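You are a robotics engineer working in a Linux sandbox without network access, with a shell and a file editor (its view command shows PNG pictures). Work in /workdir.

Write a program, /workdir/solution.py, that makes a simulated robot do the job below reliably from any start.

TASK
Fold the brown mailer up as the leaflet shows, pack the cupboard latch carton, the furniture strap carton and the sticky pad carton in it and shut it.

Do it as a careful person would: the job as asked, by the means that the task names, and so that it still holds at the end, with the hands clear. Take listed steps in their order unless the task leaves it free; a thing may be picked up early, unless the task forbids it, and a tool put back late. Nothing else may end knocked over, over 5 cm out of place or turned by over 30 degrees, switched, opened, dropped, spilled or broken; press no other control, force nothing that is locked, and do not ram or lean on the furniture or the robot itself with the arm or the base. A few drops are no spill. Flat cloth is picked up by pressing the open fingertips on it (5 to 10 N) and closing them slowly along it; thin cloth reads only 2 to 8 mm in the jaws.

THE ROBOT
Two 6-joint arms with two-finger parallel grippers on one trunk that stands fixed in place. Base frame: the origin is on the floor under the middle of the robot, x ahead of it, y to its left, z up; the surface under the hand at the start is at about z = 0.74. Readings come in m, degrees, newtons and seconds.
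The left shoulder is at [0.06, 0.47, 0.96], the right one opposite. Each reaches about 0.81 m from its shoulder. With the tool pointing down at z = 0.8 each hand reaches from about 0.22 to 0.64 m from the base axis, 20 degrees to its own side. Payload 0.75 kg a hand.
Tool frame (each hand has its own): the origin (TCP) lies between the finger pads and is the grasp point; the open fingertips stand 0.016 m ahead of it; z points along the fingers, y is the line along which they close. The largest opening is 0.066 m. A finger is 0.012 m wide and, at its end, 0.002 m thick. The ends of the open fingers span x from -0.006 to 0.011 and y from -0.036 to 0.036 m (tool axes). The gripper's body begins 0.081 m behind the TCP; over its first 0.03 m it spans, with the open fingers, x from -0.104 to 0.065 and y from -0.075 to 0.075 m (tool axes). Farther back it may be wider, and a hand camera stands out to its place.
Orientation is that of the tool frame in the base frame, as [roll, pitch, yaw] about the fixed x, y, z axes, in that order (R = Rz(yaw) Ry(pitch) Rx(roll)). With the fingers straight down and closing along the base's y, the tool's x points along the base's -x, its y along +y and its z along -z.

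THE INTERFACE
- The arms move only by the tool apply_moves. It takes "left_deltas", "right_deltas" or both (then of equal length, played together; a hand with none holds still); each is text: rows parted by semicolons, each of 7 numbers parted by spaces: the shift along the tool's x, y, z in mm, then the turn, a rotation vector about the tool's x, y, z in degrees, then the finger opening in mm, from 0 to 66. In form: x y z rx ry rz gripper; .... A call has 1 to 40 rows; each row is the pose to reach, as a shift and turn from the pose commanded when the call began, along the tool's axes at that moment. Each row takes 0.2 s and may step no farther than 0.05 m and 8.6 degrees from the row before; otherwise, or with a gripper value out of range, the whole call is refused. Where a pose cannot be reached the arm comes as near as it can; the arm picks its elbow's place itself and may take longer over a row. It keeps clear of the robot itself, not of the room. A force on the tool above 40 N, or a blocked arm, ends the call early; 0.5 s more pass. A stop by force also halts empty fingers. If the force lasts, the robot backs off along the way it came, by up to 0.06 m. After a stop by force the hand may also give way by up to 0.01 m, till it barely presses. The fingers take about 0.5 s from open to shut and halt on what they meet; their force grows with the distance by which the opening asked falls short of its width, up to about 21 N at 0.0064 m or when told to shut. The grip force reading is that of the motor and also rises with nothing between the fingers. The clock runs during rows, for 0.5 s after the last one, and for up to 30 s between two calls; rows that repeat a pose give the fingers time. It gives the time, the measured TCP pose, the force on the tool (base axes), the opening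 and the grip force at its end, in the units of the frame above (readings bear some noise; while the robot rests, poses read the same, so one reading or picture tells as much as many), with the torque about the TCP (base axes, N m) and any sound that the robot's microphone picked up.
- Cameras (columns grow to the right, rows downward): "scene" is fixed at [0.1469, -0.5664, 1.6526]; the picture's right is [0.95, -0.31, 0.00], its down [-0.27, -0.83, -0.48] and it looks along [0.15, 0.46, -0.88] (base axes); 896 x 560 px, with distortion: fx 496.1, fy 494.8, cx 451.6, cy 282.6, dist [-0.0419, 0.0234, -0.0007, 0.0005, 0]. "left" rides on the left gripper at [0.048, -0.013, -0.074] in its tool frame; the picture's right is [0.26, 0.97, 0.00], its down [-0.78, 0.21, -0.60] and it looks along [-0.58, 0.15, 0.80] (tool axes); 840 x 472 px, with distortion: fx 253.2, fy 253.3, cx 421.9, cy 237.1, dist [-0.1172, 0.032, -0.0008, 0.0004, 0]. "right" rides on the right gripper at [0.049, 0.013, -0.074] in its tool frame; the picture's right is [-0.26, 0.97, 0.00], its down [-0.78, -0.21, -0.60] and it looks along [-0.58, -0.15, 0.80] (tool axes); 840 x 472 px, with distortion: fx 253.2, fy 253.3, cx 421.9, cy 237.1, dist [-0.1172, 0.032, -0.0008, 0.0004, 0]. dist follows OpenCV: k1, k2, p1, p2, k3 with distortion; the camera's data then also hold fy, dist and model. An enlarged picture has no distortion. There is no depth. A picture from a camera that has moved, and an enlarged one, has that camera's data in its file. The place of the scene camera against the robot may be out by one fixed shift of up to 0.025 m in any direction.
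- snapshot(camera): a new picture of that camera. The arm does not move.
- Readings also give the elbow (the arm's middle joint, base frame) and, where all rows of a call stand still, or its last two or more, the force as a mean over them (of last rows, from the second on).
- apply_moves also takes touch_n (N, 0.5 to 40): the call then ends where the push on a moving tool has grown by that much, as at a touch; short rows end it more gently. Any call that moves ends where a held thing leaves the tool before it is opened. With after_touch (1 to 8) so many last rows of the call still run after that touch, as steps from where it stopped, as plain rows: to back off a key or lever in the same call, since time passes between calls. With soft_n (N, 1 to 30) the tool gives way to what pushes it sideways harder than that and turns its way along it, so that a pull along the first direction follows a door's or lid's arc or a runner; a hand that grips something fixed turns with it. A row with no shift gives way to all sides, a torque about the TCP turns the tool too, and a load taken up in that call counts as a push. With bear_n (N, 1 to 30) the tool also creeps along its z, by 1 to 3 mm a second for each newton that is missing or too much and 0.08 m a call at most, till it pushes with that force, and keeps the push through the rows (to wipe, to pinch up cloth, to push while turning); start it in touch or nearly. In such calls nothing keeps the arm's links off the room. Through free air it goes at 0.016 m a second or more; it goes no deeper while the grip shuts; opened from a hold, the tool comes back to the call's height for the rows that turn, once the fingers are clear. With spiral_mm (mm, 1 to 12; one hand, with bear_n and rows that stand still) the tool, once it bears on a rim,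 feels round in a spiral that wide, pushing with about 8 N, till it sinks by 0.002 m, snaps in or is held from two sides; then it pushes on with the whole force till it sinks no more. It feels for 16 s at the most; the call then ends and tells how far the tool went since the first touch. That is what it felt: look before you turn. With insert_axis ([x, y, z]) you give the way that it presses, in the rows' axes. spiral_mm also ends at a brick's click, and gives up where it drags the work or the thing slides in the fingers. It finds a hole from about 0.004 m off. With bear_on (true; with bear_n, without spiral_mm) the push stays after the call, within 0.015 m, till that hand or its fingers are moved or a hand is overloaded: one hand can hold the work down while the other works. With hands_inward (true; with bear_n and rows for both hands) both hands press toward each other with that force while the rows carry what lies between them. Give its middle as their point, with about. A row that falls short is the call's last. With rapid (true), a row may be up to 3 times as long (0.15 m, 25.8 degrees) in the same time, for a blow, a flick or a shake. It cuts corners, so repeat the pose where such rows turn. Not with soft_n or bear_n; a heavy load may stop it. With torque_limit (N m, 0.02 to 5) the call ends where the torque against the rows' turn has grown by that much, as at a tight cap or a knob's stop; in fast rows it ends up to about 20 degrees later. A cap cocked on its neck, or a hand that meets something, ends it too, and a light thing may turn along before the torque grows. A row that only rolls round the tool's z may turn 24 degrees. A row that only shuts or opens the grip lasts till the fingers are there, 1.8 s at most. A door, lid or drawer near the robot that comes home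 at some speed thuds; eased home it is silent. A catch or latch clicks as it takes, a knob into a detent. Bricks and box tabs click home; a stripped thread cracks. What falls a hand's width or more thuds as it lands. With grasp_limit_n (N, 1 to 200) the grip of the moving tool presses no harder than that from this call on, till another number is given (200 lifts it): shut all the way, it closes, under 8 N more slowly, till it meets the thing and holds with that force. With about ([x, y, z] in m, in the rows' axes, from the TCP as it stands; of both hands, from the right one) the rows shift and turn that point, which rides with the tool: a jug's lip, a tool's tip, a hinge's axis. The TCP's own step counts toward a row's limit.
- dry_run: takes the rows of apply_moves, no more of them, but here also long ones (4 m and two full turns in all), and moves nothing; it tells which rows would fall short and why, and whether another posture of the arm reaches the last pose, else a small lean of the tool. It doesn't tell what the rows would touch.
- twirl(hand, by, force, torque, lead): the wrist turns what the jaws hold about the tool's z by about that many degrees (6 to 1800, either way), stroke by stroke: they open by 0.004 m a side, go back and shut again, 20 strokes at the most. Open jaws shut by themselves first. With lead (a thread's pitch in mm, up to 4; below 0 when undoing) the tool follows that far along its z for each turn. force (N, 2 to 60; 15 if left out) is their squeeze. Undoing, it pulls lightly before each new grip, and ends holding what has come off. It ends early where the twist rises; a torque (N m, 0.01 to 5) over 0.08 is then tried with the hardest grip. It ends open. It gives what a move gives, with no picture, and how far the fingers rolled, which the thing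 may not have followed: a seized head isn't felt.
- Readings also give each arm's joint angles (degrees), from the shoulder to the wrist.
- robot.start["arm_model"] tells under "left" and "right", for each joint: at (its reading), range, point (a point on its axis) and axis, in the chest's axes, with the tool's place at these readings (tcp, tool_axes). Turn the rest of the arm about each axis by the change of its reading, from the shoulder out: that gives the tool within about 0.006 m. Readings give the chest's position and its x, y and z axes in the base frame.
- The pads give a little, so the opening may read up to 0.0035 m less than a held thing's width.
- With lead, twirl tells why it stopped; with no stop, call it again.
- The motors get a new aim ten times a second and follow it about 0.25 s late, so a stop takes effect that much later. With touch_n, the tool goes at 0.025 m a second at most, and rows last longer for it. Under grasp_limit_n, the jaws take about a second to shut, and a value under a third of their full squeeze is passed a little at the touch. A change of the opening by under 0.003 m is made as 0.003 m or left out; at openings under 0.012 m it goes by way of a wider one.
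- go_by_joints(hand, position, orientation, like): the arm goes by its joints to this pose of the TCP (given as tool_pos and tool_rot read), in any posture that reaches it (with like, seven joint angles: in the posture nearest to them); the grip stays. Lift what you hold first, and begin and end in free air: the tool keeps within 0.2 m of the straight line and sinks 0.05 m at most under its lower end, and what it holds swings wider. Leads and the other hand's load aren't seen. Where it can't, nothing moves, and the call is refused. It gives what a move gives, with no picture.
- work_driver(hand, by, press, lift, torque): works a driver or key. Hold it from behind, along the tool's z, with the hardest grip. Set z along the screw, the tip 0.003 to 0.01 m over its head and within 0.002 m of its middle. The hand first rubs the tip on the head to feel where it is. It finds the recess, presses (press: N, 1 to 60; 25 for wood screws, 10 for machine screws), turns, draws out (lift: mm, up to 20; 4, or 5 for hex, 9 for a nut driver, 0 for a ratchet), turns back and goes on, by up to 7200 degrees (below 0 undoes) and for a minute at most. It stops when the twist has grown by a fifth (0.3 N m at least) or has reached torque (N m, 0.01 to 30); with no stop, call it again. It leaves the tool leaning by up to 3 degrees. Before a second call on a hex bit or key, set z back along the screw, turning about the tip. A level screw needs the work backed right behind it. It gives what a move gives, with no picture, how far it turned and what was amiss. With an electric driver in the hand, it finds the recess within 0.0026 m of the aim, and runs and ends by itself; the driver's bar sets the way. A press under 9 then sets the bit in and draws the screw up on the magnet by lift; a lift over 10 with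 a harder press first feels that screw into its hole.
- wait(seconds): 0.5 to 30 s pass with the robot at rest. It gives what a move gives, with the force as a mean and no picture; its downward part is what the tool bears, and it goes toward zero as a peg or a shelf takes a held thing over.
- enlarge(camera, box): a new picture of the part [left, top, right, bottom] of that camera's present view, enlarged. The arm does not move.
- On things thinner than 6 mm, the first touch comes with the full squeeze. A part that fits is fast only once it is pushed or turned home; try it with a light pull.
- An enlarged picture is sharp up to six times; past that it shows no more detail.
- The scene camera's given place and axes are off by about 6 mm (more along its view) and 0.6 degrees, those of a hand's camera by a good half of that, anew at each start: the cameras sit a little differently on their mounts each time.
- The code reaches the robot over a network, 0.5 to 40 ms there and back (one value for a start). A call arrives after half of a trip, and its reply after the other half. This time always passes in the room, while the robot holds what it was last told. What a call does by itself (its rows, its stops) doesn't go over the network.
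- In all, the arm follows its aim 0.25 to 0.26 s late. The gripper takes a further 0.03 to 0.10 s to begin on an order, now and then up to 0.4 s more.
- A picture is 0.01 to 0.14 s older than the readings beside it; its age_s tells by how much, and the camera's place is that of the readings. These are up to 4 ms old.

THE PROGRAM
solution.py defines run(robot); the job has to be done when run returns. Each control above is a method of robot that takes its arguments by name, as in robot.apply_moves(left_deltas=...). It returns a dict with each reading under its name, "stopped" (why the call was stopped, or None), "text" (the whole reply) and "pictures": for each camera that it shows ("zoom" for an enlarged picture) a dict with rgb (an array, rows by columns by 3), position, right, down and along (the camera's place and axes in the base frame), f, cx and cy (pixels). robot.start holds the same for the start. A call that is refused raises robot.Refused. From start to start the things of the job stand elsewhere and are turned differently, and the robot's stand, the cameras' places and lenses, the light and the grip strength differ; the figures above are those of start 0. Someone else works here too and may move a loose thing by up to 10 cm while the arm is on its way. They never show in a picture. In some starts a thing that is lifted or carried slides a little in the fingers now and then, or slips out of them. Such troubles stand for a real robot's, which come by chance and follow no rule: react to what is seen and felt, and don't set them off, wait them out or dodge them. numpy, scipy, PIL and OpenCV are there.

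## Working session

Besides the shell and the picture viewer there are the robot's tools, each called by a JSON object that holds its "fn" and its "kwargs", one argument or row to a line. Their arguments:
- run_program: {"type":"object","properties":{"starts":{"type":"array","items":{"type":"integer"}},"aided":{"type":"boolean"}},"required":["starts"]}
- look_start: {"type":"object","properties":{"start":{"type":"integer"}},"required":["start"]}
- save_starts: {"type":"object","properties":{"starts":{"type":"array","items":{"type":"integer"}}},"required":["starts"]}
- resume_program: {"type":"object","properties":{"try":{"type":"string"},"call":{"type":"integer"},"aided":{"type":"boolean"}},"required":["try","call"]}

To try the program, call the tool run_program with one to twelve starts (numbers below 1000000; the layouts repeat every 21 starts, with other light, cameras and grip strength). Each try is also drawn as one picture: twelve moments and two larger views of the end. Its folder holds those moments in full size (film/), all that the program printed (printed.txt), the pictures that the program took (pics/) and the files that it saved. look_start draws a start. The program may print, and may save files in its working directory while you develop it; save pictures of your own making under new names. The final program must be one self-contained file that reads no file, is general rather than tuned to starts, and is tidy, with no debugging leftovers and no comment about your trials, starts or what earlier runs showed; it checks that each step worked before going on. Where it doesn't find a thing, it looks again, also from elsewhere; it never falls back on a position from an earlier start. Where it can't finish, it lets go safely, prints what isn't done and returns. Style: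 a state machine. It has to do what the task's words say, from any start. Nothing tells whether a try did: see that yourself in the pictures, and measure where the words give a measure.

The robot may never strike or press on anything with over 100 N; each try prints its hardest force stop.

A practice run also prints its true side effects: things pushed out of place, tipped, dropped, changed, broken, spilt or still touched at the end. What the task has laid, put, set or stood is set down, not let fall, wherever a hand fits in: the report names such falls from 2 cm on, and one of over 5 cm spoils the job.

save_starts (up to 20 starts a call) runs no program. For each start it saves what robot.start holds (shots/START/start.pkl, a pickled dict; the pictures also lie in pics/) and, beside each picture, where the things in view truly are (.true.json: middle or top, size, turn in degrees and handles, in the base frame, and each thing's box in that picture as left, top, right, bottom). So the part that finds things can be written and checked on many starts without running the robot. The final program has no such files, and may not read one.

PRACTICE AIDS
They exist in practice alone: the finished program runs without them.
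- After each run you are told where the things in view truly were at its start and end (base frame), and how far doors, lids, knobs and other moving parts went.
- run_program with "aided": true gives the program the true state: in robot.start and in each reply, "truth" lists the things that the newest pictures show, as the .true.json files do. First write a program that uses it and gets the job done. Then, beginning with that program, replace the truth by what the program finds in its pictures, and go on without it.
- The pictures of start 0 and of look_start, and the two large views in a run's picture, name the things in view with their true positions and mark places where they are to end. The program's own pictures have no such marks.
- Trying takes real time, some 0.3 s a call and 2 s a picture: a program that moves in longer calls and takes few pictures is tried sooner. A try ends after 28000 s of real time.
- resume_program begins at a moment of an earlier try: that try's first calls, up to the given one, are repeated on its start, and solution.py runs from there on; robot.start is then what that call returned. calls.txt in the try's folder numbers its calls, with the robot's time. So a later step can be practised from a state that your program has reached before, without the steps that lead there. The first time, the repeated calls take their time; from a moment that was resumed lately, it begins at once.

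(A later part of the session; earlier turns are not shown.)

```bash
cd /workdir; awk '/^def run/,0' runs/022_start2/solution.py | cut -c1-230; cut -c1-140 runs/022_start2/printed.txt | grep -v '^a \|lift\]' | head -40; for r in 030 031 032 033 034 035; do grep -h "hold_ears(m" runs/${r}_start2/solution.py | tail -1 | cut -c1-150; done
```

```text
def run(robot):
    m,ex=restore(robot,'/workdir/runs/020_start2/ck_up.pkl'); L,R=m.arms['left'],m.arms['right']
    B=ex['blank']; box=Mailer(B); C=B((100,0,60))
    def fork(a,w=0,out=9,beta=15,push=None,z=1.4,step=None):
        e=np.interp(a,(0,30,60,90,110,130,150,178),(50,42,25,0,-25,-50,-66,-72))
        E=box.bent({'back wall':a,'left back ear':e}).panel('left back ear')
        return Way(E*Pose((98,90+out,z),tool_axes((sin(beta),cos(beta),0),(-1,0,0))),w,push=push,step=step)
    def force(a,radial=0):
        W=box.bent({'back wall':a}).panel('back wall').R
        return W[:,2]*4*(.45*a+6)/47-radial*W[:,0]
    m.move({R:[Way(push=(0,0,-15))]},free=False)
    box.pose=on_table(385,0,-3); d=box.pose.p-B.p; B=box.pose
    m.move({R:[Way(R.goal.shifted(d),push=(9,0,-15))],L:[fork(95,push=force(95))]},step=12,free=False); rep(m,L,'drag',B); rep(m,R,'drag',B); film(m,C,600,'drag')
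    m.move({L:[fork(100,push=force(100,4))]},free=False)
    let_up(m,[R],15); m.move({R:[R.goal.shifted((-50,-120,30)),R.goal.shifted((-20,-220,60))]})
    m.move({L:[fork(x,push=force(x,4)) for x in np.linspace(100,135,5)[1:]]},step=10,free=False); rep(m,L,'135',B); film(m,C,600,'a135')
    B=box.pose=tpose(m).shifted((-3.5,3,0)); a0=m.robot.truth['back wall']['now']
    def way(a,push=None,gap=0):
        W=box.bent({'back wall':a}).panel('back wall')
        return Way(Pose(W((56.6+57,-40,-1.5-gap)),B.R@tool_axes((.2,-.6,.8),(-1,0,0))),0,push=push)
    m.swing(R,way(a0,gap=25).pose.shifted((20,-120,40)))
    m.move({R:[way(a0,gap=25),way(a0,gap=6)]}); m.move({R:[way(a0,(0,0,-6))]},step=4,free=False); rep(m,R,'on',B); film(m,C,600,'on')
    m.move({L:[Way(L.pose,30,push=(0,0,0),dwell=2),L.pose*Pose((0,0,-70))]},step=15,free=False); m.move({L:[L.goal.shifted((0,80,30))]}); rep(m,R,'left off',B); film(m,C,600,'off')
    checkpoint(m,'hand',blank=B)
    for a in (145,155,165,172,178):
        m.move({R:[way(a,(0,0,-7))]},step=6,free=False); rep(m,R,'a%d'%a,B); film(m,C,500,'a%d'%a)
    peek(m,R,'flat',250)
    m.move({R:[way(a,(0,0,-max(0,a-90)/14)) for a in range(170,119,-10)]},step=10,free=False); film(m,C,600,'rel')
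    m.move({R:[Way(R.goal.shifted((25,-25,15)),push=(0,0,0)),R.goal.shifted((45,-120,20))]},step=15); film(m,C,600,'free')
    m.swing(R,Pose((380,-200,840),tool_axes((0,-.3,1),(-1,0,0))))
    m.swing(L,Pose((380,200,840),tool_axes((0,.3,1),(-1,0,0))))
    checkpoint(m,'back',blank=B)
    for force,t in ((12,(410,0,0)),(6,(380,0,8)),(18,(410,0,0))):
        box.pose=tpose(m).shifted((-3.5,3,0)); slide(m,box,on_table(*t),force); film(m,C,700,'slid %d'%force)
run=guarded(run)
drag l t137.1 tip [ 51.3 104.2  36.7] err [-2.4  5.4 -6.1] F [1.3 2.2 0.9] w2.2
drag r t137.1 tip [-1.6 -6.8  1.8] err [-0.6  3.2 -1. ] F [-10.9  -2.3  15.1] w0.0
  [1 drag] bw=93 lbe=-4 lid=-1 | base [0.382, -0.002, 0.741] -5.0 tilt 0
135 l t145.6 tip [27.3 94.9 34.9] err [-5.2 -0.1 -0.9] F [ 4.9 -4.   4.4] w2.2
  [2 a135] bw=133 lbe=-52 low=0 | base [0.372, -0.004, 0.742] -6.0 tilt 0
on r t151.1 tip [ 22.7 -44.1  39.6] err [ 3.  -4.5 -5. ] F [4.1 2.5 5.1] w0.0
  [3 on] bw=134 lbe=-52 lid=0 | base [0.37, -0.003, 0.741] -7.0 tilt 0
left off r t155.0 tip [ 21.5 -45.1  37.9] err [ 1.6 -5.3 -6.7] F [2.7 0.  4.1] w0.0
  [4 off] bw=135 lbe=-25 rbe=-1 | base [0.369, -0.003, 0.741] -8.0 tilt 0
CHECKPOINT hand call 146
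a145 r t157.0 tip [ 19.5 -45.2  34.1] err [ 7.3 -6.  -2.4] F [3.9 1.5 9.4] w0.0
  [5 a145] bw=139 lbe=-25 rbe=-4 | base [0.369, -0.003, 0.741] -8.0 tilt 0
a155 r t158.0 tip [ 18.1 -45.   31.5] err [11.3 -6.2  3.4] F [ 3.8 -0.6 12.2] w0.0
  [6 a155] bw=143 lbe=-25 rbe=-11 | base [0.369, -0.003, 0.741] -8.0 tilt 0
a165 r t159.0 tip [ 18.1 -44.   27.8] err [15.3 -5.6  8.8] F [ 2.3 -3.7 19. ] w0.0
  [7 a165] bw=146 lbe=-26 rbe=-19 | base [0.369, -0.003, 0.741] -8.0 tilt 0
a172 r t160.0 tip [ 17.9 -43.4  25.5] err [16.9 -5.2 13.3] F [ 1.5 -5.1 20.7] w0.0
  [8 a172] bw=148 lbe=-29 rbe=-26 | base [0.369, -0.003, 0.741] -8.0 tilt 0
a178 r t160.8 tip [ 18.6 -42.5  23.6] err [18.5 -4.4 17.3] F [ 0.8 -6.9 25.8] w0.0
  [9 a178] bw=150 lbe=-34 rbe=-30 | base [0.369, -0.003, 0.741] -8.0 tilt 0
  [10 flat] bw=150 lbe=-34 rbe=-30 | base [0.369, -0.003, 0.741] -8.0 tilt 0
  [11 rel] bw=102 lbe=-25 rbe=-12 | base [0.35, -0.002, 0.741] -14.0 tilt 0
  [12 free] bw=85 lbe=-25 rbe=-12 | base [0.35, -0.002, 0.741] -14.0 tilt 0
CHECKPOINT back call 164
lag [-0.05 -5.7   0.  ] [10.03  1.79  0.  ]
lag [-2.12 -4.84  0.  ] [-3.27  1.92  0.  ]
lag [-2.   -4.77  0.  ] [-3.4   2.05  0.  ]
  [13 slid 12] lbe=-25 lfe=0 rbe=-21 rlw=-7 | base [0.394, 0.006, 0.742] -7.0 tilt 0
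lag [-4.73 -6.87 -0.  ] [ 8.13 -4.17 -0.  ]
lag [ 3.    2.73 -0.  ] [ 2.74 -2.54 -0.  ]
lag [2.52 3.22 0.  ] [ 0.65 -1.42 -0.  ]
  [14 slid 6] lbe=-25 lfe=0 rbe=-20 rlw=-7 | base [0.396, 0.002, 0.742] 1.0 tilt 0
lag [11.39 -2.66  0.  ] [11.73 -2.83  0.  ]
FAILED Trouble a move ended early: stopped in row 2 (left hand): the force on the tool passed its limit at 40 N (the readings are from after
    hold_ears(m,L,box,-1); film(m,C,400,'held')
```

```bash
cd /workdir/dev; wc -l *.py; cat mk.sh; cat core.py
```

```text
    81 base0.py
    70 box.py
    12 cal0.py
    28 cal1.py
    11 camlib.py
    60 chk.py
    19 col.py
   332 core.py
    11 d1.py
   142 devtools.py
    20 e1.py
    17 e10.py
    14 e11.py
     6 e12.py
    18 e13.py
    10 e14.py
    13 e15.py
    29 e2.py
    26 e3.py
    35 e4.py
    34 e5.py
    30 e6.py
     8 e7.py
    15 e8.py
     4 e9.py
    52 fake.py
   100 find.py
    10 fing0.py
    39 fing1.py
    20 fitk.py
    15 fr.py
     7 k.py
    22 kin.py
    13 mont.py
     9 ov.py
    20 plot.py
    73 pnp0.py
   280 prim.py
     7 sv.py
    14 t1.py
    17 t2.py
    18 t3.py
    16 topv.py
   177 track.py
    18 tt.py
   206 vision0.py
  2178 total
cd /workdir/dev; cat core.py vision0.py box.py track.py devtools.py prim.py $1 > ../solution.py; echo; echo "run=guarded(run)" >> ../solution.py
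import re

import numpy as np
import cv2
from scipy.optimize import least_squares
from scipy.spatial import cKDTree
from scipy.spatial.transform import Rotation

# Lengths are in millimetres and angles in degrees throughout.

# ---------------------------------------------------------------- geometry

X, Y, Z = np.eye(3)
TABLE = 740.0


def vec(*a):
    return np.array(a, float)


def unit(v):
    v = np.asarray(v, float)
    return v / np.linalg.norm(v, axis=-1, keepdims=True)


def cos(a):
    return np.cos(np.radians(a))


def sin(a):
    return np.sin(np.radians(a))


def atan2(y, x):
    return np.degrees(np.arctan2(y, x))


def wrap(a, period=360.0):
    return (a + period / 2) % period - period / 2


def turn(v):
    """Rotation matrix of a rotation vector."""
    return cv2.Rodrigues(np.radians(np.asarray(v, float)))[0]


def turn_vector(R):
    return np.degrees(Rotation.from_matrix(R).as_rotvec())


def rot_x(a):
    c, s = cos(a), sin(a)
    return np.array([[1, 0, 0], [0, c, -s], [0, s, c]])


def rot_y(a):
    c, s = cos(a), sin(a)
    return np.array([[c, 0, s], [0, 1, 0], [-s, 0, c]])


def rot_z(a):
    c, s = cos(a), sin(a)
    return np.array([[c, -s, 0], [s, c, 0], [0, 0, 1]])


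class Pose:
    """A rigid placement; a * b is b given in the frame a."""

    def __init__(self, p=(0, 0, 0), R=None):
        self.p = np.array(p, float)
        self.R = np.eye(3) if R is None else R

    def __mul__(self, other):
        return Pose(self.p + self.R @ other.p, self.R @ other.R)

    def __call__(self, points):
        return np.asarray(points, float) @ self.R.T + self.p

    def inverse(self):
        return Pose(-self.R.T @ self.p, self.R.T)

    def shifted(self, d):
        return Pose(self.p + d, self.R)

    def nudged(self, x):
        """Shifted by x[:3] and turned about its own origin by x[3:]."""
        return Pose(self.p + x[:3], turn(x[3:]) @ self.R)

    def minus(self, other):
        return np.r_[self.p - other.p, turn_vector(self.R @ other.R.T)]


def on_table(x, y, yaw):
    return Pose((x, y, TABLE), rot_z(yaw))


def grip_axes(yaw, lean_x=0.0, lean_y=0.0):
    """Tool axes pointing down with the camera side toward `yaw`; the body leans toward +x and +y by the angles given."""
    return turn((-lean_y, lean_x, 0)) @ rot_z(yaw) @ np.diag([1.0, -1.0, -1.0])


class Trouble(Exception):
    """A step cannot go on as planned."""


# ---------------------------------------------------------------- arms

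SIDE = {"left": 1, "right": -1}
UPPER_ARM, FOREARM, HAND = vec(59.55, 0, 300), 300.0, 199.8
FLANGE = np.array([[0, 0, 1.0], [0, 1, 0], [-1, 0, 0]])
TIP = Pose((2.6, 0, 16))
JOINT_LOW = vec(-170, -100, 14, -168, -100, -170)
JOINT_HIGH = vec(170, 71, 175, 168, 122, 170)
FRICTION = vec(0.16, 0.76, 0.42, 0.14, 0.2, 0.14)
SAG = vec(0, -0.85, 0, 0, 0, 0)
STIFFNESS = vec(1.3, 4.4, 4.4, 0.45, 1.8, 0.3) * 1000
CALIBRATION_SPREAD = np.r_[1, 1, 1.5, 3, 3, 4, [1.0] * 3, [0.4] * 3, [3.0] * 3, [0.5] * 3]
WORK_MIDDLE = vec(330, 0, TABLE)


def forward(side, q):
    """Pose of the TCP, and a point on each joint's axis with its direction."""
    shoulder = vec(60, 470 * side, 960)
    waist = rot_z(-side * q[0])
    upper = waist @ rot_y(q[1])
    lower = upper @ rot_y(q[2] - 90)
    elbow = shoulder + upper @ UPPER_ARM
    wrist = elbow + lower[:, 0] * FOREARM
    rolled = lower @ rot_x(-side * q[3])
    hand = rolled @ rot_y(q[4]) @ rot_x(-side * q[5])
    points = np.array([shoulder, shoulder, elbow, wrist, wrist, wrist])
    axes = np.array([-side * Z, waist[:, 1], waist[:, 1], -side * lower[:, 0], rolled[:, 1], -side * hand[:, 0]])
    return Pose(wrist + hand[:, 0] * HAND, hand @ FLANGE), points, axes


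def backward(side, pose, near):
    """Joint angles nearest to `near` that give the TCP's pose, or None."""
    w = pose.p - pose.R[:, 2] * HAND - vec(60, 470 * side, 960)
    reach, span, upper = np.hypot(w[0], w[1]), np.linalg.norm(w), np.linalg.norm(UPPER_ARM)
    if span >= upper + FOREARM:
        return None
    waist = atan2(w[1], w[0])
    rise = atan2(w[2], reach) + np.degrees(np.arccos((upper ** 2 + span ** 2 - FOREARM ** 2) / (2 * upper * span)))
    shoulder = atan2(UPPER_ARM[2], UPPER_ARM[0]) - rise
    pitch = atan2(upper * sin(rise) - w[2], reach - upper * cos(rise))
    M = (rot_z(waist) @ rot_y(pitch)).T @ pose.R @ FLANGE.T
    bend = np.degrees(np.arccos(np.clip(M[0, 0], -1, 1)))
    roll, spin = -side * atan2(M[1, 0], -M[2, 0]), -side * atan2(M[0, 1], M[0, 2])
    arm = [-side * waist, shoulder, pitch + 90 - shoulder]
    options = [vec(*arm, near[3] + wrap(roll + flip - near[3]), sign * bend, near[5] + wrap(spin + flip - near[5]))
               for flip, sign in ((0, 1), (180, -1))]
    return min(options, key=lambda q: np.abs(q - near).sum())


class Arm:
    """One arm: its readings, its calibration and the aim last sent to it. Poses are those of the fingertips' middle."""

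    def __init__(self, name, reply):
        self.name, self.side = name, SIDE[name]
        self.calibration, self.bias = np.zeros(18), np.zeros(6)
        self.eye = Pose((48.6, -12.9 * self.side, -74.1), unit(np.array(
            [[0.2559 * self.side, 0.9667, 0], [-0.7758, 0.2053 * self.side, -0.5966], [-0.5768, 0.1527 * self.side, 0.8025]])).T)
        self.read(reply)
        self.opening = self.width
        self.rest_at(self.joints)

    def read(self, reply):
        angles = np.delete(np.array(reply[self.name + "_joint angles"], float), 2)
        tcp = Pose(np.array(reply[self.name + "_tool_pos"]) * 1000,
                   Rotation.from_euler("xyz", reply[self.name + "_tool_rot"], degrees=True).as_matrix())
        pose, points, axes = forward(self.side, angles)
        J = np.vstack([np.radians(np.cross(axes, pose.p - points)).T / 0.06, axes.T / 0.04])
        error = tcp.minus(pose) / np.repeat([0.06, 0.04], 3)
        self.joints = angles + np.linalg.solve(J.T @ J + np.eye(6) / 0.04 ** 2, J.T @ error)
        self.width = reply[self.name + "_gripper_width"] * 1000
        self.force = np.array(reply[self.name + "_wrist_force"], float)

    def rest_at(self, q):
        self.aim, self.wanted, self.drag = q.copy(), q.copy(), np.zeros(6)

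    def frames(self, calibration=None):
        c = self.calibration if calibration is None else calibration
        stand = Pose(WORK_MIDDLE + c[12:15], turn(c[15:18])) * Pose(-WORK_MIDDLE)
        return stand, c[:6], Pose(c[6:9], turn(c[9:12])) * TIP

    def pose_at(self, q, calibration=None):
        stand, offsets, tool = self.frames(calibration)
        return stand * forward(self.side, q + offsets)[0] * tool

    def joints_for(self, pose, near):
        stand, offsets, tool = self.frames()
        q = backward(self.side, stand.inverse() * pose * tool.inverse(), near + offsets)
        return None if q is None else q - offsets

    @property
    def pose(self):
        return self.pose_at(self.joints)

    @property
    def goal(self):
        return self.pose_at(self.wanted)

    def camera_pose(self):
        return self.pose * TIP.inverse() * self.eye

    def yielding(self, q, push):
        """How far the joints' aim has to lie beyond q for the fingertips to push with the given force."""
        pose, points, axes = forward(self.side, q)
        return np.cross(axes, (pose * TIP).p - points) @ push / STIFFNESS


class Way:
    """A waypoint; what is left out stays as it was. `push` is a force to exert there, `dwell` a number of rows to stay,
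    and `roomy` lets the hand roll the long way round where its last joint needs that."""

    def __init__(self, pose=None, opening=None, push=None, step=None, dwell=0, roomy=False):
        self.pose, self.opening, self.push, self.step, self.dwell, self.roomy = pose, opening, push, step, dwell, roomy


class Motion:
    """Turns waypoints into rows, leading each joint's aim by its friction."""

    def __init__(self, robot):
        self.robot = robot
        self.arms = {name: Arm(name, robot.start) for name in SIDE}
        self.push = {name: np.zeros(3) for name in SIDE}
        self.reply = robot.start

    def take(self, reply):
        self.reply = reply
        for arm in self.arms.values():
            arm.read(reply)

    @staticmethod
    def line(arm, pose, target, q, pace, least, roomy):
        """Joint angles along the straight way from one pose to another."""
        d, roll = target.minus(pose), 0
        if roomy:
            tilt = np.cross(pose.R[:, 2], target.R[:, 2])
            d[3:] = tilt / (np.linalg.norm(tilt) + 1e-9) * atan2(np.linalg.norm(tilt), pose.R[:, 2] @ target.R[:, 2])
            tilted = Motion.line(arm, pose, pose.nudged(d), q, pace, 0, None)[-1]
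            roll = wrap(arm.joints_for(target, tilted)[5]) - tilted[5]
        count = max(int(np.ceil(max(np.linalg.norm(d[:3]) / pace, np.hypot(np.linalg.norm(d[3:]), roll) / min(7, pace)) - 1e-3)), least, 1)
        joints, checked = [q], 5 if roomy is None else 6
        for t in np.arange(1, count + 1) / count:
            q = arm.joints_for(pose.nudged(d * t) * Pose(R=rot_z(-arm.side * roll * t)), q)
            if q is None or ((q < JOINT_LOW) | (q > JOINT_HIGH))[:checked].any() or np.abs(q - joints[-1]).max() > 40:
                raise Trouble(f"the {arm.name} arm cannot reach {np.round(target.p)} {np.round(joints[-1])} {q}")
            joints.append(q)
        return joints[1:]

    def plan(self, arm, ways, step):
        """Rows (joints, opening, push) along the waypoints; raises Trouble where the arm cannot follow."""
        pose, q, opening, push, rows = arm.goal, arm.wanted, arm.opening, self.push[arm.name], []
        for way in ways:
            way = Way(way) if isinstance(way, Pose) else way
            target = way.pose or pose
            end_push = push if way.push is None else np.asarray(way.push, float)
            end_opening = opening if way.opening is None else way.opening
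            line = self.line(arm, pose, target, q, way.step or step, int(np.ceil(np.linalg.norm(end_push - push) / 3)), way.roomy)
            rows += [(q, opening + (end_opening - opening) * t, push + (end_push - push) * t)
                     for q, t in zip(line, np.linspace(0, 1, len(line) + 1)[1:])]
            q = line[-1]
            rows += [rows[-1]] * way.dwell
            pose, opening, push = target, end_opening, end_push
        return rows

    def send(self, aims, **options):
        """aims: for each arm a list of (joint aim, opening)."""
        first, length = 0, max(map(len, aims.values()))
        while first < length:
            text = {}
            for arm, rows in aims.items():
                origin = forward(arm.side, arm.aim)[0].inverse()
                steps = [(origin * forward(arm.side, q)[0], opening) for q, opening in rows[first:first + 40]]
                text[arm.name + "_deltas"] = "; ".join(
                    " ".join(f"{x:.3f}" for x in (*s.p, *turn_vector(s.R), np.clip(opening, 0, 66))) for s, opening in steps)
            self.take(self.robot.apply_moves(**text, **options))
            stop = self.reply["stopped"]
            if stop and "left the tool" in stop:
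                first += int(re.search(r"row (\d+)", stop + " row 40")[1]) - 1
                aims = {arm: aims.get(arm) or [(arm.aim, arm.opening)] * length for arm in self.arms.values()}
                for arm in aims:
                    arm.aim = arm.joints
                continue
            if stop or "short" in self.reply["text"]:
                for arm in self.arms.values():
                    arm.rest_at(arm.joints)
                    self.push[arm.name] = np.zeros(3)
                raise Trouble(f"a move ended early: {stop or self.reply['text']}")
            for arm, rows in aims.items():
                arm.aim, arm.opening = rows[first:first + 40][-1]
            first += 40

    def move(self, paths, step=25.0, free=True, **options):
        """Plays the waypoints of one arm or of both together; `free` tells that they end without a load."""
        plans = {arm: self.plan(arm, ways, step) for arm, ways in paths.items()}
        length = max(map(len, plans.values()))
        aims = {}
        for arm, rows in plans.items():
            aims[arm] = []
            for q, opening, push in rows + [rows[-1]] * (length - len(rows)):
                arm.drag = np.clip(arm.drag + (q - arm.wanted) / 0.08, -1, 1)
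                arm.wanted, self.push[arm.name] = q, push
                aims[arm].append((q + SAG + arm.bias + FRICTION * arm.drag + arm.yielding(q, push), opening))
        self.send(aims, **options)
        for arm in plans:
            if free and not self.push[arm.name].any():
                arm.bias = arm.bias + 0.6 * np.clip(arm.wanted - arm.joints, -1, 1) * np.abs(arm.drag)

    def settle(self, arm, within=0.7, tries=4):
        """Brings a free arm to its goal by correcting the aim of each joint that is off."""
        for _ in range(tries):
            if np.linalg.norm(arm.pose.p - arm.goal.p) < within:
                return
            error = arm.wanted - arm.joints
            off = np.abs(error) > vec(0.04, 0.04, 0.05, 0.12, 0.08, 0.3)
            arm.drag = np.where(off, np.sign(error), arm.drag)
            self.send({arm: [(np.where(off, arm.wanted + SAG + arm.bias + 0.9 * FRICTION * arm.drag, arm.aim), arm.opening)]})
            arm.bias = arm.bias + 0.8 * off * np.clip(arm.wanted - arm.joints, -1, 1)

    def swing(self, arm, pose, near=None):
        """Goes to a pose in free air by the joints, which also makes the arm's aim known exactly."""
        q = arm.joints_for(pose, arm.wanted if near is None else near)
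        if q is None:
            raise Trouble(f"the {arm.name} arm cannot reach {np.round(pose.p)}")
        tcp = forward(arm.side, q)[0]
        self.take(self.robot.go_by_joints(
            hand=arm.name, position=(tcp.p / 1000).tolist(),
            orientation=Rotation.from_matrix(tcp.R).as_euler("xyz", degrees=True).tolist(), like=np.insert(q, 2, 0).tolist()))
        arm.rest_at(arm.joints)
        self.push[arm.name] = np.zeros(3)
```

```bash
cd /workdir/dev; cat vision0.py box.py
```

```text
# ---------------------------------------------------------------- pictures

FINGER_PARTS = [[(-2.3, 0, 16), (7.5, 0, 16), (7.5, 1.7, 16), (-2.3, 1.7, 16), (-20, 4.5, -33), (15, 4, -25), (15, 20, -25), (-20, 24, -33)],
                [(x, y, z) for x, z in ((-20, -33), (16, -31), (24, -41), (24, -60), (-25, -60)) for y in (4, 29)],
                [(x, y, z) for x in (-25, 18) for y, z in ((5, -52), (24, -52), (32, -66), (5, -66))]]


class View:
    """A picture with the pose and the lens of its camera; `hand` is a hand camera's place on the gripper, with the fingers' opening."""

    def __init__(self, picture, pose=None, hand=None):
        self.rgb = np.asarray(picture["rgb"])
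        axes = np.array([picture["right"], picture["down"], picture["along"]], float).T
        self.pose = pose or Pose(np.array(picture["position"], float) * 1000, Rotation.from_matrix(axes).as_matrix())
        self.focal = vec(picture["f"], picture.get("fy", picture["f"]))
        self.centre = vec(picture["cx"], picture["cy"])
        self.lens = np.array(picture.get("dist") if picture.get("dist") is not None else np.zeros(5), float)
        self.smooth = cv2.GaussianBlur(self.rgb.astype(np.float32), (0, 0), 0.7)
        self.tan = self.smooth @ np.float32([0.6, 1.0, -1.1])
        self.hidden = np.zeros((300, 600), np.uint8)
        if hand:
            eye, width = hand
            self.hidden[195:] = 1
            for part in FINGER_PARTS:
                for mirror in (vec(1, 1, 1), vec(1, -1, 1)):
                    corners = self.bearing(eye.inverse()((np.array(part) + (0, width / 2, 0)) * mirror))
                    cv2.fillConvexPoly(self.hidden, cv2.convexHull(corners), 1)
            self.hidden = cv2.dilate(self.hidden, np.ones((5, 5), np.uint8))

    @staticmethod
    def bearing(local):
        return np.int32(np.clip(local[..., :2] / np.maximum(local[..., 2:], 1), -20, 20) * 100 + (300, 150))

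    def shows(self, points):
        """Whether the points lie in the picture, clear of the camera's own gripper."""
        local = self.pose.inverse()(points)
        cell = np.clip(self.bearing(local), 0, (599, 299))
        return (local[..., 2] > 25) & (self.hidden[cell[..., 1], cell[..., 0]] == 0) & self.inside(self.pixels(points), 5)

    def on_plane(self, pixels, height):
        """Where the pixels' rays meet a level plane."""
        K = np.array([[self.focal[0], 0, self.centre[0]], [0, self.focal[1], self.centre[1]], [0, 0, 1]])
        rays = np.c_[cv2.undistortPoints(pixels[:, None], K, self.lens)[:, 0], np.ones(len(pixels))] @ self.pose.R.T
        return self.pose.p + rays * (height - self.pose.p[2]) / np.minimum(rays[:, 2:], -0.05)

    def pixels(self, points, pose=None):
        pose = pose or self.pose
        local = (points - pose.p) @ pose.R
        depth = np.maximum(local[..., 2], 1.0)
        x, y = np.clip(local[..., 0] / depth, -3, 3), np.clip(local[..., 1] / depth, -3, 3)
        k1, k2, p1, p2, k3 = self.lens
        r2 = x * x + y * y
        radial = 1 + r2 * (k1 + r2 * (k2 + r2 * k3))
        return np.stack([x * radial + 2 * p1 * x * y + p2 * (r2 + 2 * x * x),
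                         y * radial + p1 * (r2 + 2 * y * y) + 2 * p2 * x * y], -1) * self.focal + self.centre

    def inside(self, pixels, margin=3):
        height, width = self.tan.shape
        return ((pixels > margin) & (pixels < vec(width, height) - 1 - margin)).all(-1)

    def normals(self, points, along, outward, pose=None):
        """Pixels of edge points, and the edges' unit normals in the picture, on the side of `outward`."""
        pixels = self.pixels(points, pose)
        t = self.pixels(points + 0.1 * along, pose) - pixels
        n = np.stack([-t[:, 1], t[:, 0]], 1) / (np.linalg.norm(t, axis=1, keepdims=True) + 1e-12)
        side = np.sum(n * (self.pixels(points + 0.1 * outward, pose) - pixels), 1)
        return pixels, n * np.where(side < 0, -1, 1)[:, None]


def sample(image, pixels):
    flat = pixels.reshape(-1, pixels.shape[-2], 2).astype(np.float32)
    values = cv2.remap(image, flat, None, cv2.INTER_LINEAR, borderMode=cv2.BORDER_REPLICATE)
    return values.reshape(pixels.shape[:-1] + image.shape[2:])


def seek_steps(image, pixels, normals, radius, bright):
    """Where along each normal the image steps down from above `bright`, and by how much."""
    s = np.arange(-radius - 2, radius + 2.01, 0.5)
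    v = sample(image, pixels[:, None] + normals[:, None] * s[:, None])
    drop, s = (v[:, 2:-6] - v[:, 6:-2]) * (v[:, :-8] > bright), s[4:-4]
    k = np.clip(np.argmax(drop * np.exp(-0.7 * (s / radius) ** 2), 1), 1, len(s) - 2)
    before, peak, after = (drop[np.arange(len(k)), k + i] for i in (-1, 0, 1))
    curve = np.minimum(before - 2 * peak + after, -1e-6)
    return s[k] + 0.5 * np.clip(0.5 * (before - after) / curve, -1, 1), peak


def robust_step(J, offsets, noise, prior, x):
    """One step of a robust linear fit, drawn toward x = 0 by the information `prior`."""
    step = np.zeros(len(x))
    for i in range(8):
        weights = (1 + ((offsets - J @ step) / noise) ** 2) ** (-1 if i < 3 else -2) / noise ** 2
        information = (J * weights[:, None]).T @ J
        step = np.linalg.solve(information + prior, (J * weights[:, None]).T @ offsets - prior @ x)
    return step, offsets - J @ step, information


def along_edges(corners, step, shortest=4.5):
    """Points along a polyline, with its direction at each."""
    points, directions = [], []
    for a, b in zip(corners[:-1], corners[1:]):
        length = np.linalg.norm(b - a)
        count = max(1, int(length / step)) if length >= shortest else 0
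        points += [a + (b - a) * (i + 0.5) / count for i in range(count)]
        directions += [(b - a) / length] * count
    return np.reshape(points, (-1, len(corners[0]))), np.reshape(directions, (-1, len(corners[0])))


def fit_camera(view, pose, points, along, outward, spread, radii):
    """Moves the camera till the edges given lie on steps from tan to dark; gives its pose, the edges met and their information."""
    bright, x, prior = np.percentile(view.tan, 97), np.zeros(6), np.diag(1 / np.asarray(spread, float) ** 2)
    for radius in radii:
        now = pose.nudged(x)
        pixels, normals = view.normals(points, along, outward, now)
        seen = np.flatnonzero(view.inside(pixels))
        if len(seen) < 20:
            return pose, 0, 1, np.zeros((6, 6))
        offsets, strength = seek_steps(view.tan, pixels[seen], normals[seen], radius, 0.7 * bright)
        seen, offsets = seen[strength > 0.12 * bright], offsets[strength > 0.12 * bright]
        J = np.stack([np.sum((view.pixels(points[seen], now.nudged(0.01 * e)) - pixels[seen]) * normals[seen], 1) / 0.01
                      for e in np.eye(6)], 1)
        step, rest, information = robust_step(J, offsets, max(0.5, radius / 5), prior, x)
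        x += step
    return pose.nudged(x), int((np.abs(rest) < 1).sum()), max(len(rest), 1), information


# ---------------------------------------------------------------- hand cameras against the fingers

def finger_edges(width):
    """Points on the open fingers' outline as the hand camera sees it, in the tool's frame."""
    lines = [((7.5, 0, 16), (-2.3, -0.1, 15.6), (0, 1, 0)),
             ((-2.3, -0.1, 15.6), (-13.0, 2.9, -13.6), (1, 0, 0)),
             ((7.6, 1.7, 15.9), (12.0, 11.8, -6.7), (-1, 0, 0))]
    parts = []
    for mirror in (vec(1, 1, 1), vec(1, -1, 1)):
        for a, b, inward in lines:
            points, along = along_edges((np.array([a, b]) + (0, width / 2, 0)) * mirror, 1.0)
            parts.append((points[1:-1], along[1:-1], np.tile(inward * mirror, (len(points) - 2, 1))))
    return [np.vstack(p) for p in zip(*parts)]


def fit_eye(arm, view):
    """Finds the hand camera's true place on the gripper from the open fingers, seen against the card."""
    points, along, inward = finger_edges(arm.width)
    coarse = cv2.GaussianBlur(view.tan, (0, 0), 3)

    def contrast(shift):
        pixels, normals = view.normals(points[::3], along[::3], inward[::3], arm.eye.shifted(shift))
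        v = sample(coarse, np.stack([pixels - 3 * normals, pixels + 3 * normals], 1))
        return np.mean(v[:, 0] - v[:, 1])

    shifts = [arm.eye.R @ (a, b, c) for a in range(-10, 11, 2) for b in range(-10, 11, 2) for c in range(-16, 17, 4)]
    start = arm.eye.shifted(max(shifts, key=contrast))
    eye, met, tried, _ = fit_camera(view, start, points, along, inward, [5] * 3 + [0.15] * 3, (8, 5, 3, 2, 2))
    return (eye, met) if met > 0.6 * len(points) else (None, met)


# ---------------------------------------------------------------- the flat blank

CARD = 2.8
HALF_OUTLINE = np.array([
    (-115, 0), (-117.5, 7), (-125.4, 10.5), (-125.4, 90.7), (-123.1, 90.7), (-121.7, 116), (-107.9, 141.5), (-63, 141.5),
    (-59.6, 138), (-59.6, 93), (-57.9, 96), (-57.9, 163.5), (-53.6, 163.5), (-51, 234.8), (51, 234.8), (53.6, 163.5),
    (57.9, 163.5), (57.9, 96), (59.6, 93), (59.6, 138), (63, 141.5), (107.9, 141.5), (121.7, 116), (123.1, 90.7),
    (125.8, 90.7), (125.8, 82.5), (128.5, 82.5), (129, 90), (132.5, 100), (146, 119), (160, 131.5), (174, 141), (207.3, 141),
    (228, 82.5), (235.3, 82.5), (235.3, 77), (278, 77), (288, 74), (295, 67), (297.5, 57), (297.5, 0)])
OUTLINE = np.vstack([HALF_OUTLINE, (HALF_OUTLINE * (1, -1))[-2::-1]])
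SLOT = np.array([(17.8, 83.7), (41.3, 83.7), (41.3, 88.5), (17.8, 88.5), (17.8, 83.7)])
SLOTS = [(SLOT * (a, b))[::a * b] for a in (1, -1) for b in (1, -1)]


def blank_edges():
    points, along = (np.vstack(p) for p in zip(*(along_edges(line, 4.0) for line in [OUTLINE] + SLOTS)))
    keep = ~((np.abs(points[:, 1]) > 234) & (np.abs(np.abs(points[:, 0]) - 29.5) < 12.5))
    along = np.c_[along, np.zeros(len(along))][keep]
    return np.c_[points, np.full(len(points), CARD)][keep], along, np.cross(Z, along)


BLANK_EDGES = blank_edges()


def camera_over_blank(view, blank, spread=(10, 10, 10, 3.5, 3.5, 3.5), radii=(30, 30, 22, 16, 12, 8, 6, 4, 3, 3, 3)):
    """The camera's pose in the flat blank's frame, with the fit's information, or None."""
    pose, met, tried, information = fit_camera(view, blank.inverse() * view.pose, *BLANK_EDGES, spread, radii)
    return (pose, information) if met >= 120 and met > 0.8 * tried else None


def calibrate(arms, sights, blank):
    """Fits both arms' errors and the blank's place to the sights: (arm, joints, camera pose over the blank, information)."""
    floor = np.diag(np.repeat([0.3, 0.07], 3) ** 2)
    weights = [np.linalg.cholesky(np.linalg.inv(np.linalg.inv(s[3] + 1e-6 * np.eye(6)) + floor)).T for s in sights]

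    def misfits(x):
        flat = on_table(*x[36:]).inverse()
        return np.array([w @ (flat * arm.pose_at(q, x[:18] if arm is arms[0] else x[18:36]) * TIP.inverse() * arm.eye).minus(seen)
                         for (arm, q, seen, _), w in zip(sights, weights)])

    def costs(x):
        return np.r_[misfits(x).ravel(), x[:36] / np.tile(CALIBRATION_SPREAD, 2)]

    x = np.r_[arms[0].calibration, arms[1].calibration, blank.p[:2], atan2(blank.R[1, 0], blank.R[0, 0])]
    x = least_squares(costs, x, method="lm").x
    x = least_squares(costs, x, loss="soft_l1", f_scale=2.5).x
    arms[0].calibration, arms[1].calibration = x[:18], x[18:36]
    return on_table(*x[36:]), np.sqrt((misfits(x) ** 2).mean(1))


# ---------------------------------------------------------------- the mailer

# Each flap: the panel that it hangs on, a point of its crease and the way it points in the flat blank.
CREASES = {"front wall": ("base", (-56.5, 0), (-1, 0)), "back wall": ("base", (56.6, 0), (1, 0)),
           "lid": ("back wall", (125.8, 0), (1, 0)), "tuck flap": ("lid", (235.3, 0), (1, 0))}
for _side, _s in SIDE.items():
    CREASES.update({f"{_side} front ear": ("front wall", (0, 90 * _s), (0, _s)),
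                    f"{_side} back ear": ("back wall", (0, 90 * _s), (0, _s)),
                    f"{_side} outer wall": ("base", (0, 93.4 * _s), (0, _s)),
                    f"{_side} wall top": (f"{_side} outer wall", (0, 162.3 * _s), (0, _s)),
                    f"{_side} inner wall": (f"{_side} wall top", (0, 169.1 * _s), (0, _s)),
                    f"{_side} lid wing": ("lid", (0, 82 * _s), (0, _s))})


class Mailer:
    """The base's pose and the creases' angles. Points of any panel are given by their place in the flat blank."""

    def __init__(self, pose, angles=None):
        self.pose, self.angles = pose, dict.fromkeys(CREASES, 0.0) | (angles or {})

    def bent(self, angles):
        return Mailer(self.pose, self.angles | angles)

    @property
    def yaw(self):
        return atan2(self.pose.R[1, 0], self.pose.R[0, 0])

    def hinge(self, name):
        """A point on a crease, and the axis about which its flap rises."""
        parent, at, out = CREASES[name]
        pose = self.panel(parent)
        return pose(vec(*at, CARD / 2)), pose.R @ (out[1], -out[0], 0)

    def panel(self, name):
        if name == "base":
            return self.pose
        parent, at, out = CREASES[name]
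        pivot = vec(*at, CARD / 2)
        return self.panel(parent) * Pose(pivot, turn(vec(out[1], -out[0], 0) * self.angles[name])) * Pose(-pivot)


def tool_axes(body, camera):
    """Tool axes with the gripper's body in the direction `body` from the tips, and its camera as nearly toward `camera` as can be."""
    z = -unit(body)
    y = unit(np.cross(z, camera))
    return np.array([np.cross(y, z), y, z]).T


def finger_at(point, R, opening, toward):
    """Pose of the hand that has the inner edge of the fingertip on the side `toward` at a point."""
    return Pose(point - R[:, 1] * np.sign(R[:, 1] @ toward) * opening / 2, R)


def _panels():
    halves = {"front ear": [(-59.6, 90), (-123.1, 90), (-121.7, 116), (-107.9, 141.5), (-63, 141.5), (-59.6, 138)],
              "back ear": [(59.6, 90), (59.6, 138), (63, 141.5), (107.9, 141.5), (121.7, 116), (123.1, 90)],
              "outer wall": [(-57.9, 93.4), (-57.9, 162.3), (57.9, 162.3), (57.9, 93.4)],
              "wall top": [(-57.9, 162.3), (-53.6, 169.1), (53.6, 169.1), (57.9, 162.3)],
              "inner wall": [(-53.6, 169.1), (-51, 234.8), (51, 234.8), (53.6, 169.1)],
              "lid wing": [(128.5, 82), (129, 90), (132.5, 100), (146, 119), (160, 131.5), (174, 141), (207.3, 141), (228, 82)]}
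    panels = {f"{side} {name}": (np.array(corners, float) * (1, s))[::s] for name, corners in halves.items() for side, s in SIDE.items()}
    for name, half in {"base": [(-56.5, 93.4), (56.6, 93.4)], "front wall": [(-125.4, 90), (-56.5, 90)], "back wall": [(56.6, 90), (125.8, 90)],
                       "lid": [(125.8, 82), (235.3, 82)], "tuck flap": [(235.3, 77), (278, 77), (288, 74), (295, 67), (297.5, 57)]}.items():
        panels[name] = np.vstack([half, (np.array(half) * (1, -1))[::-1]])
    return panels


PANELS = _panels()
```

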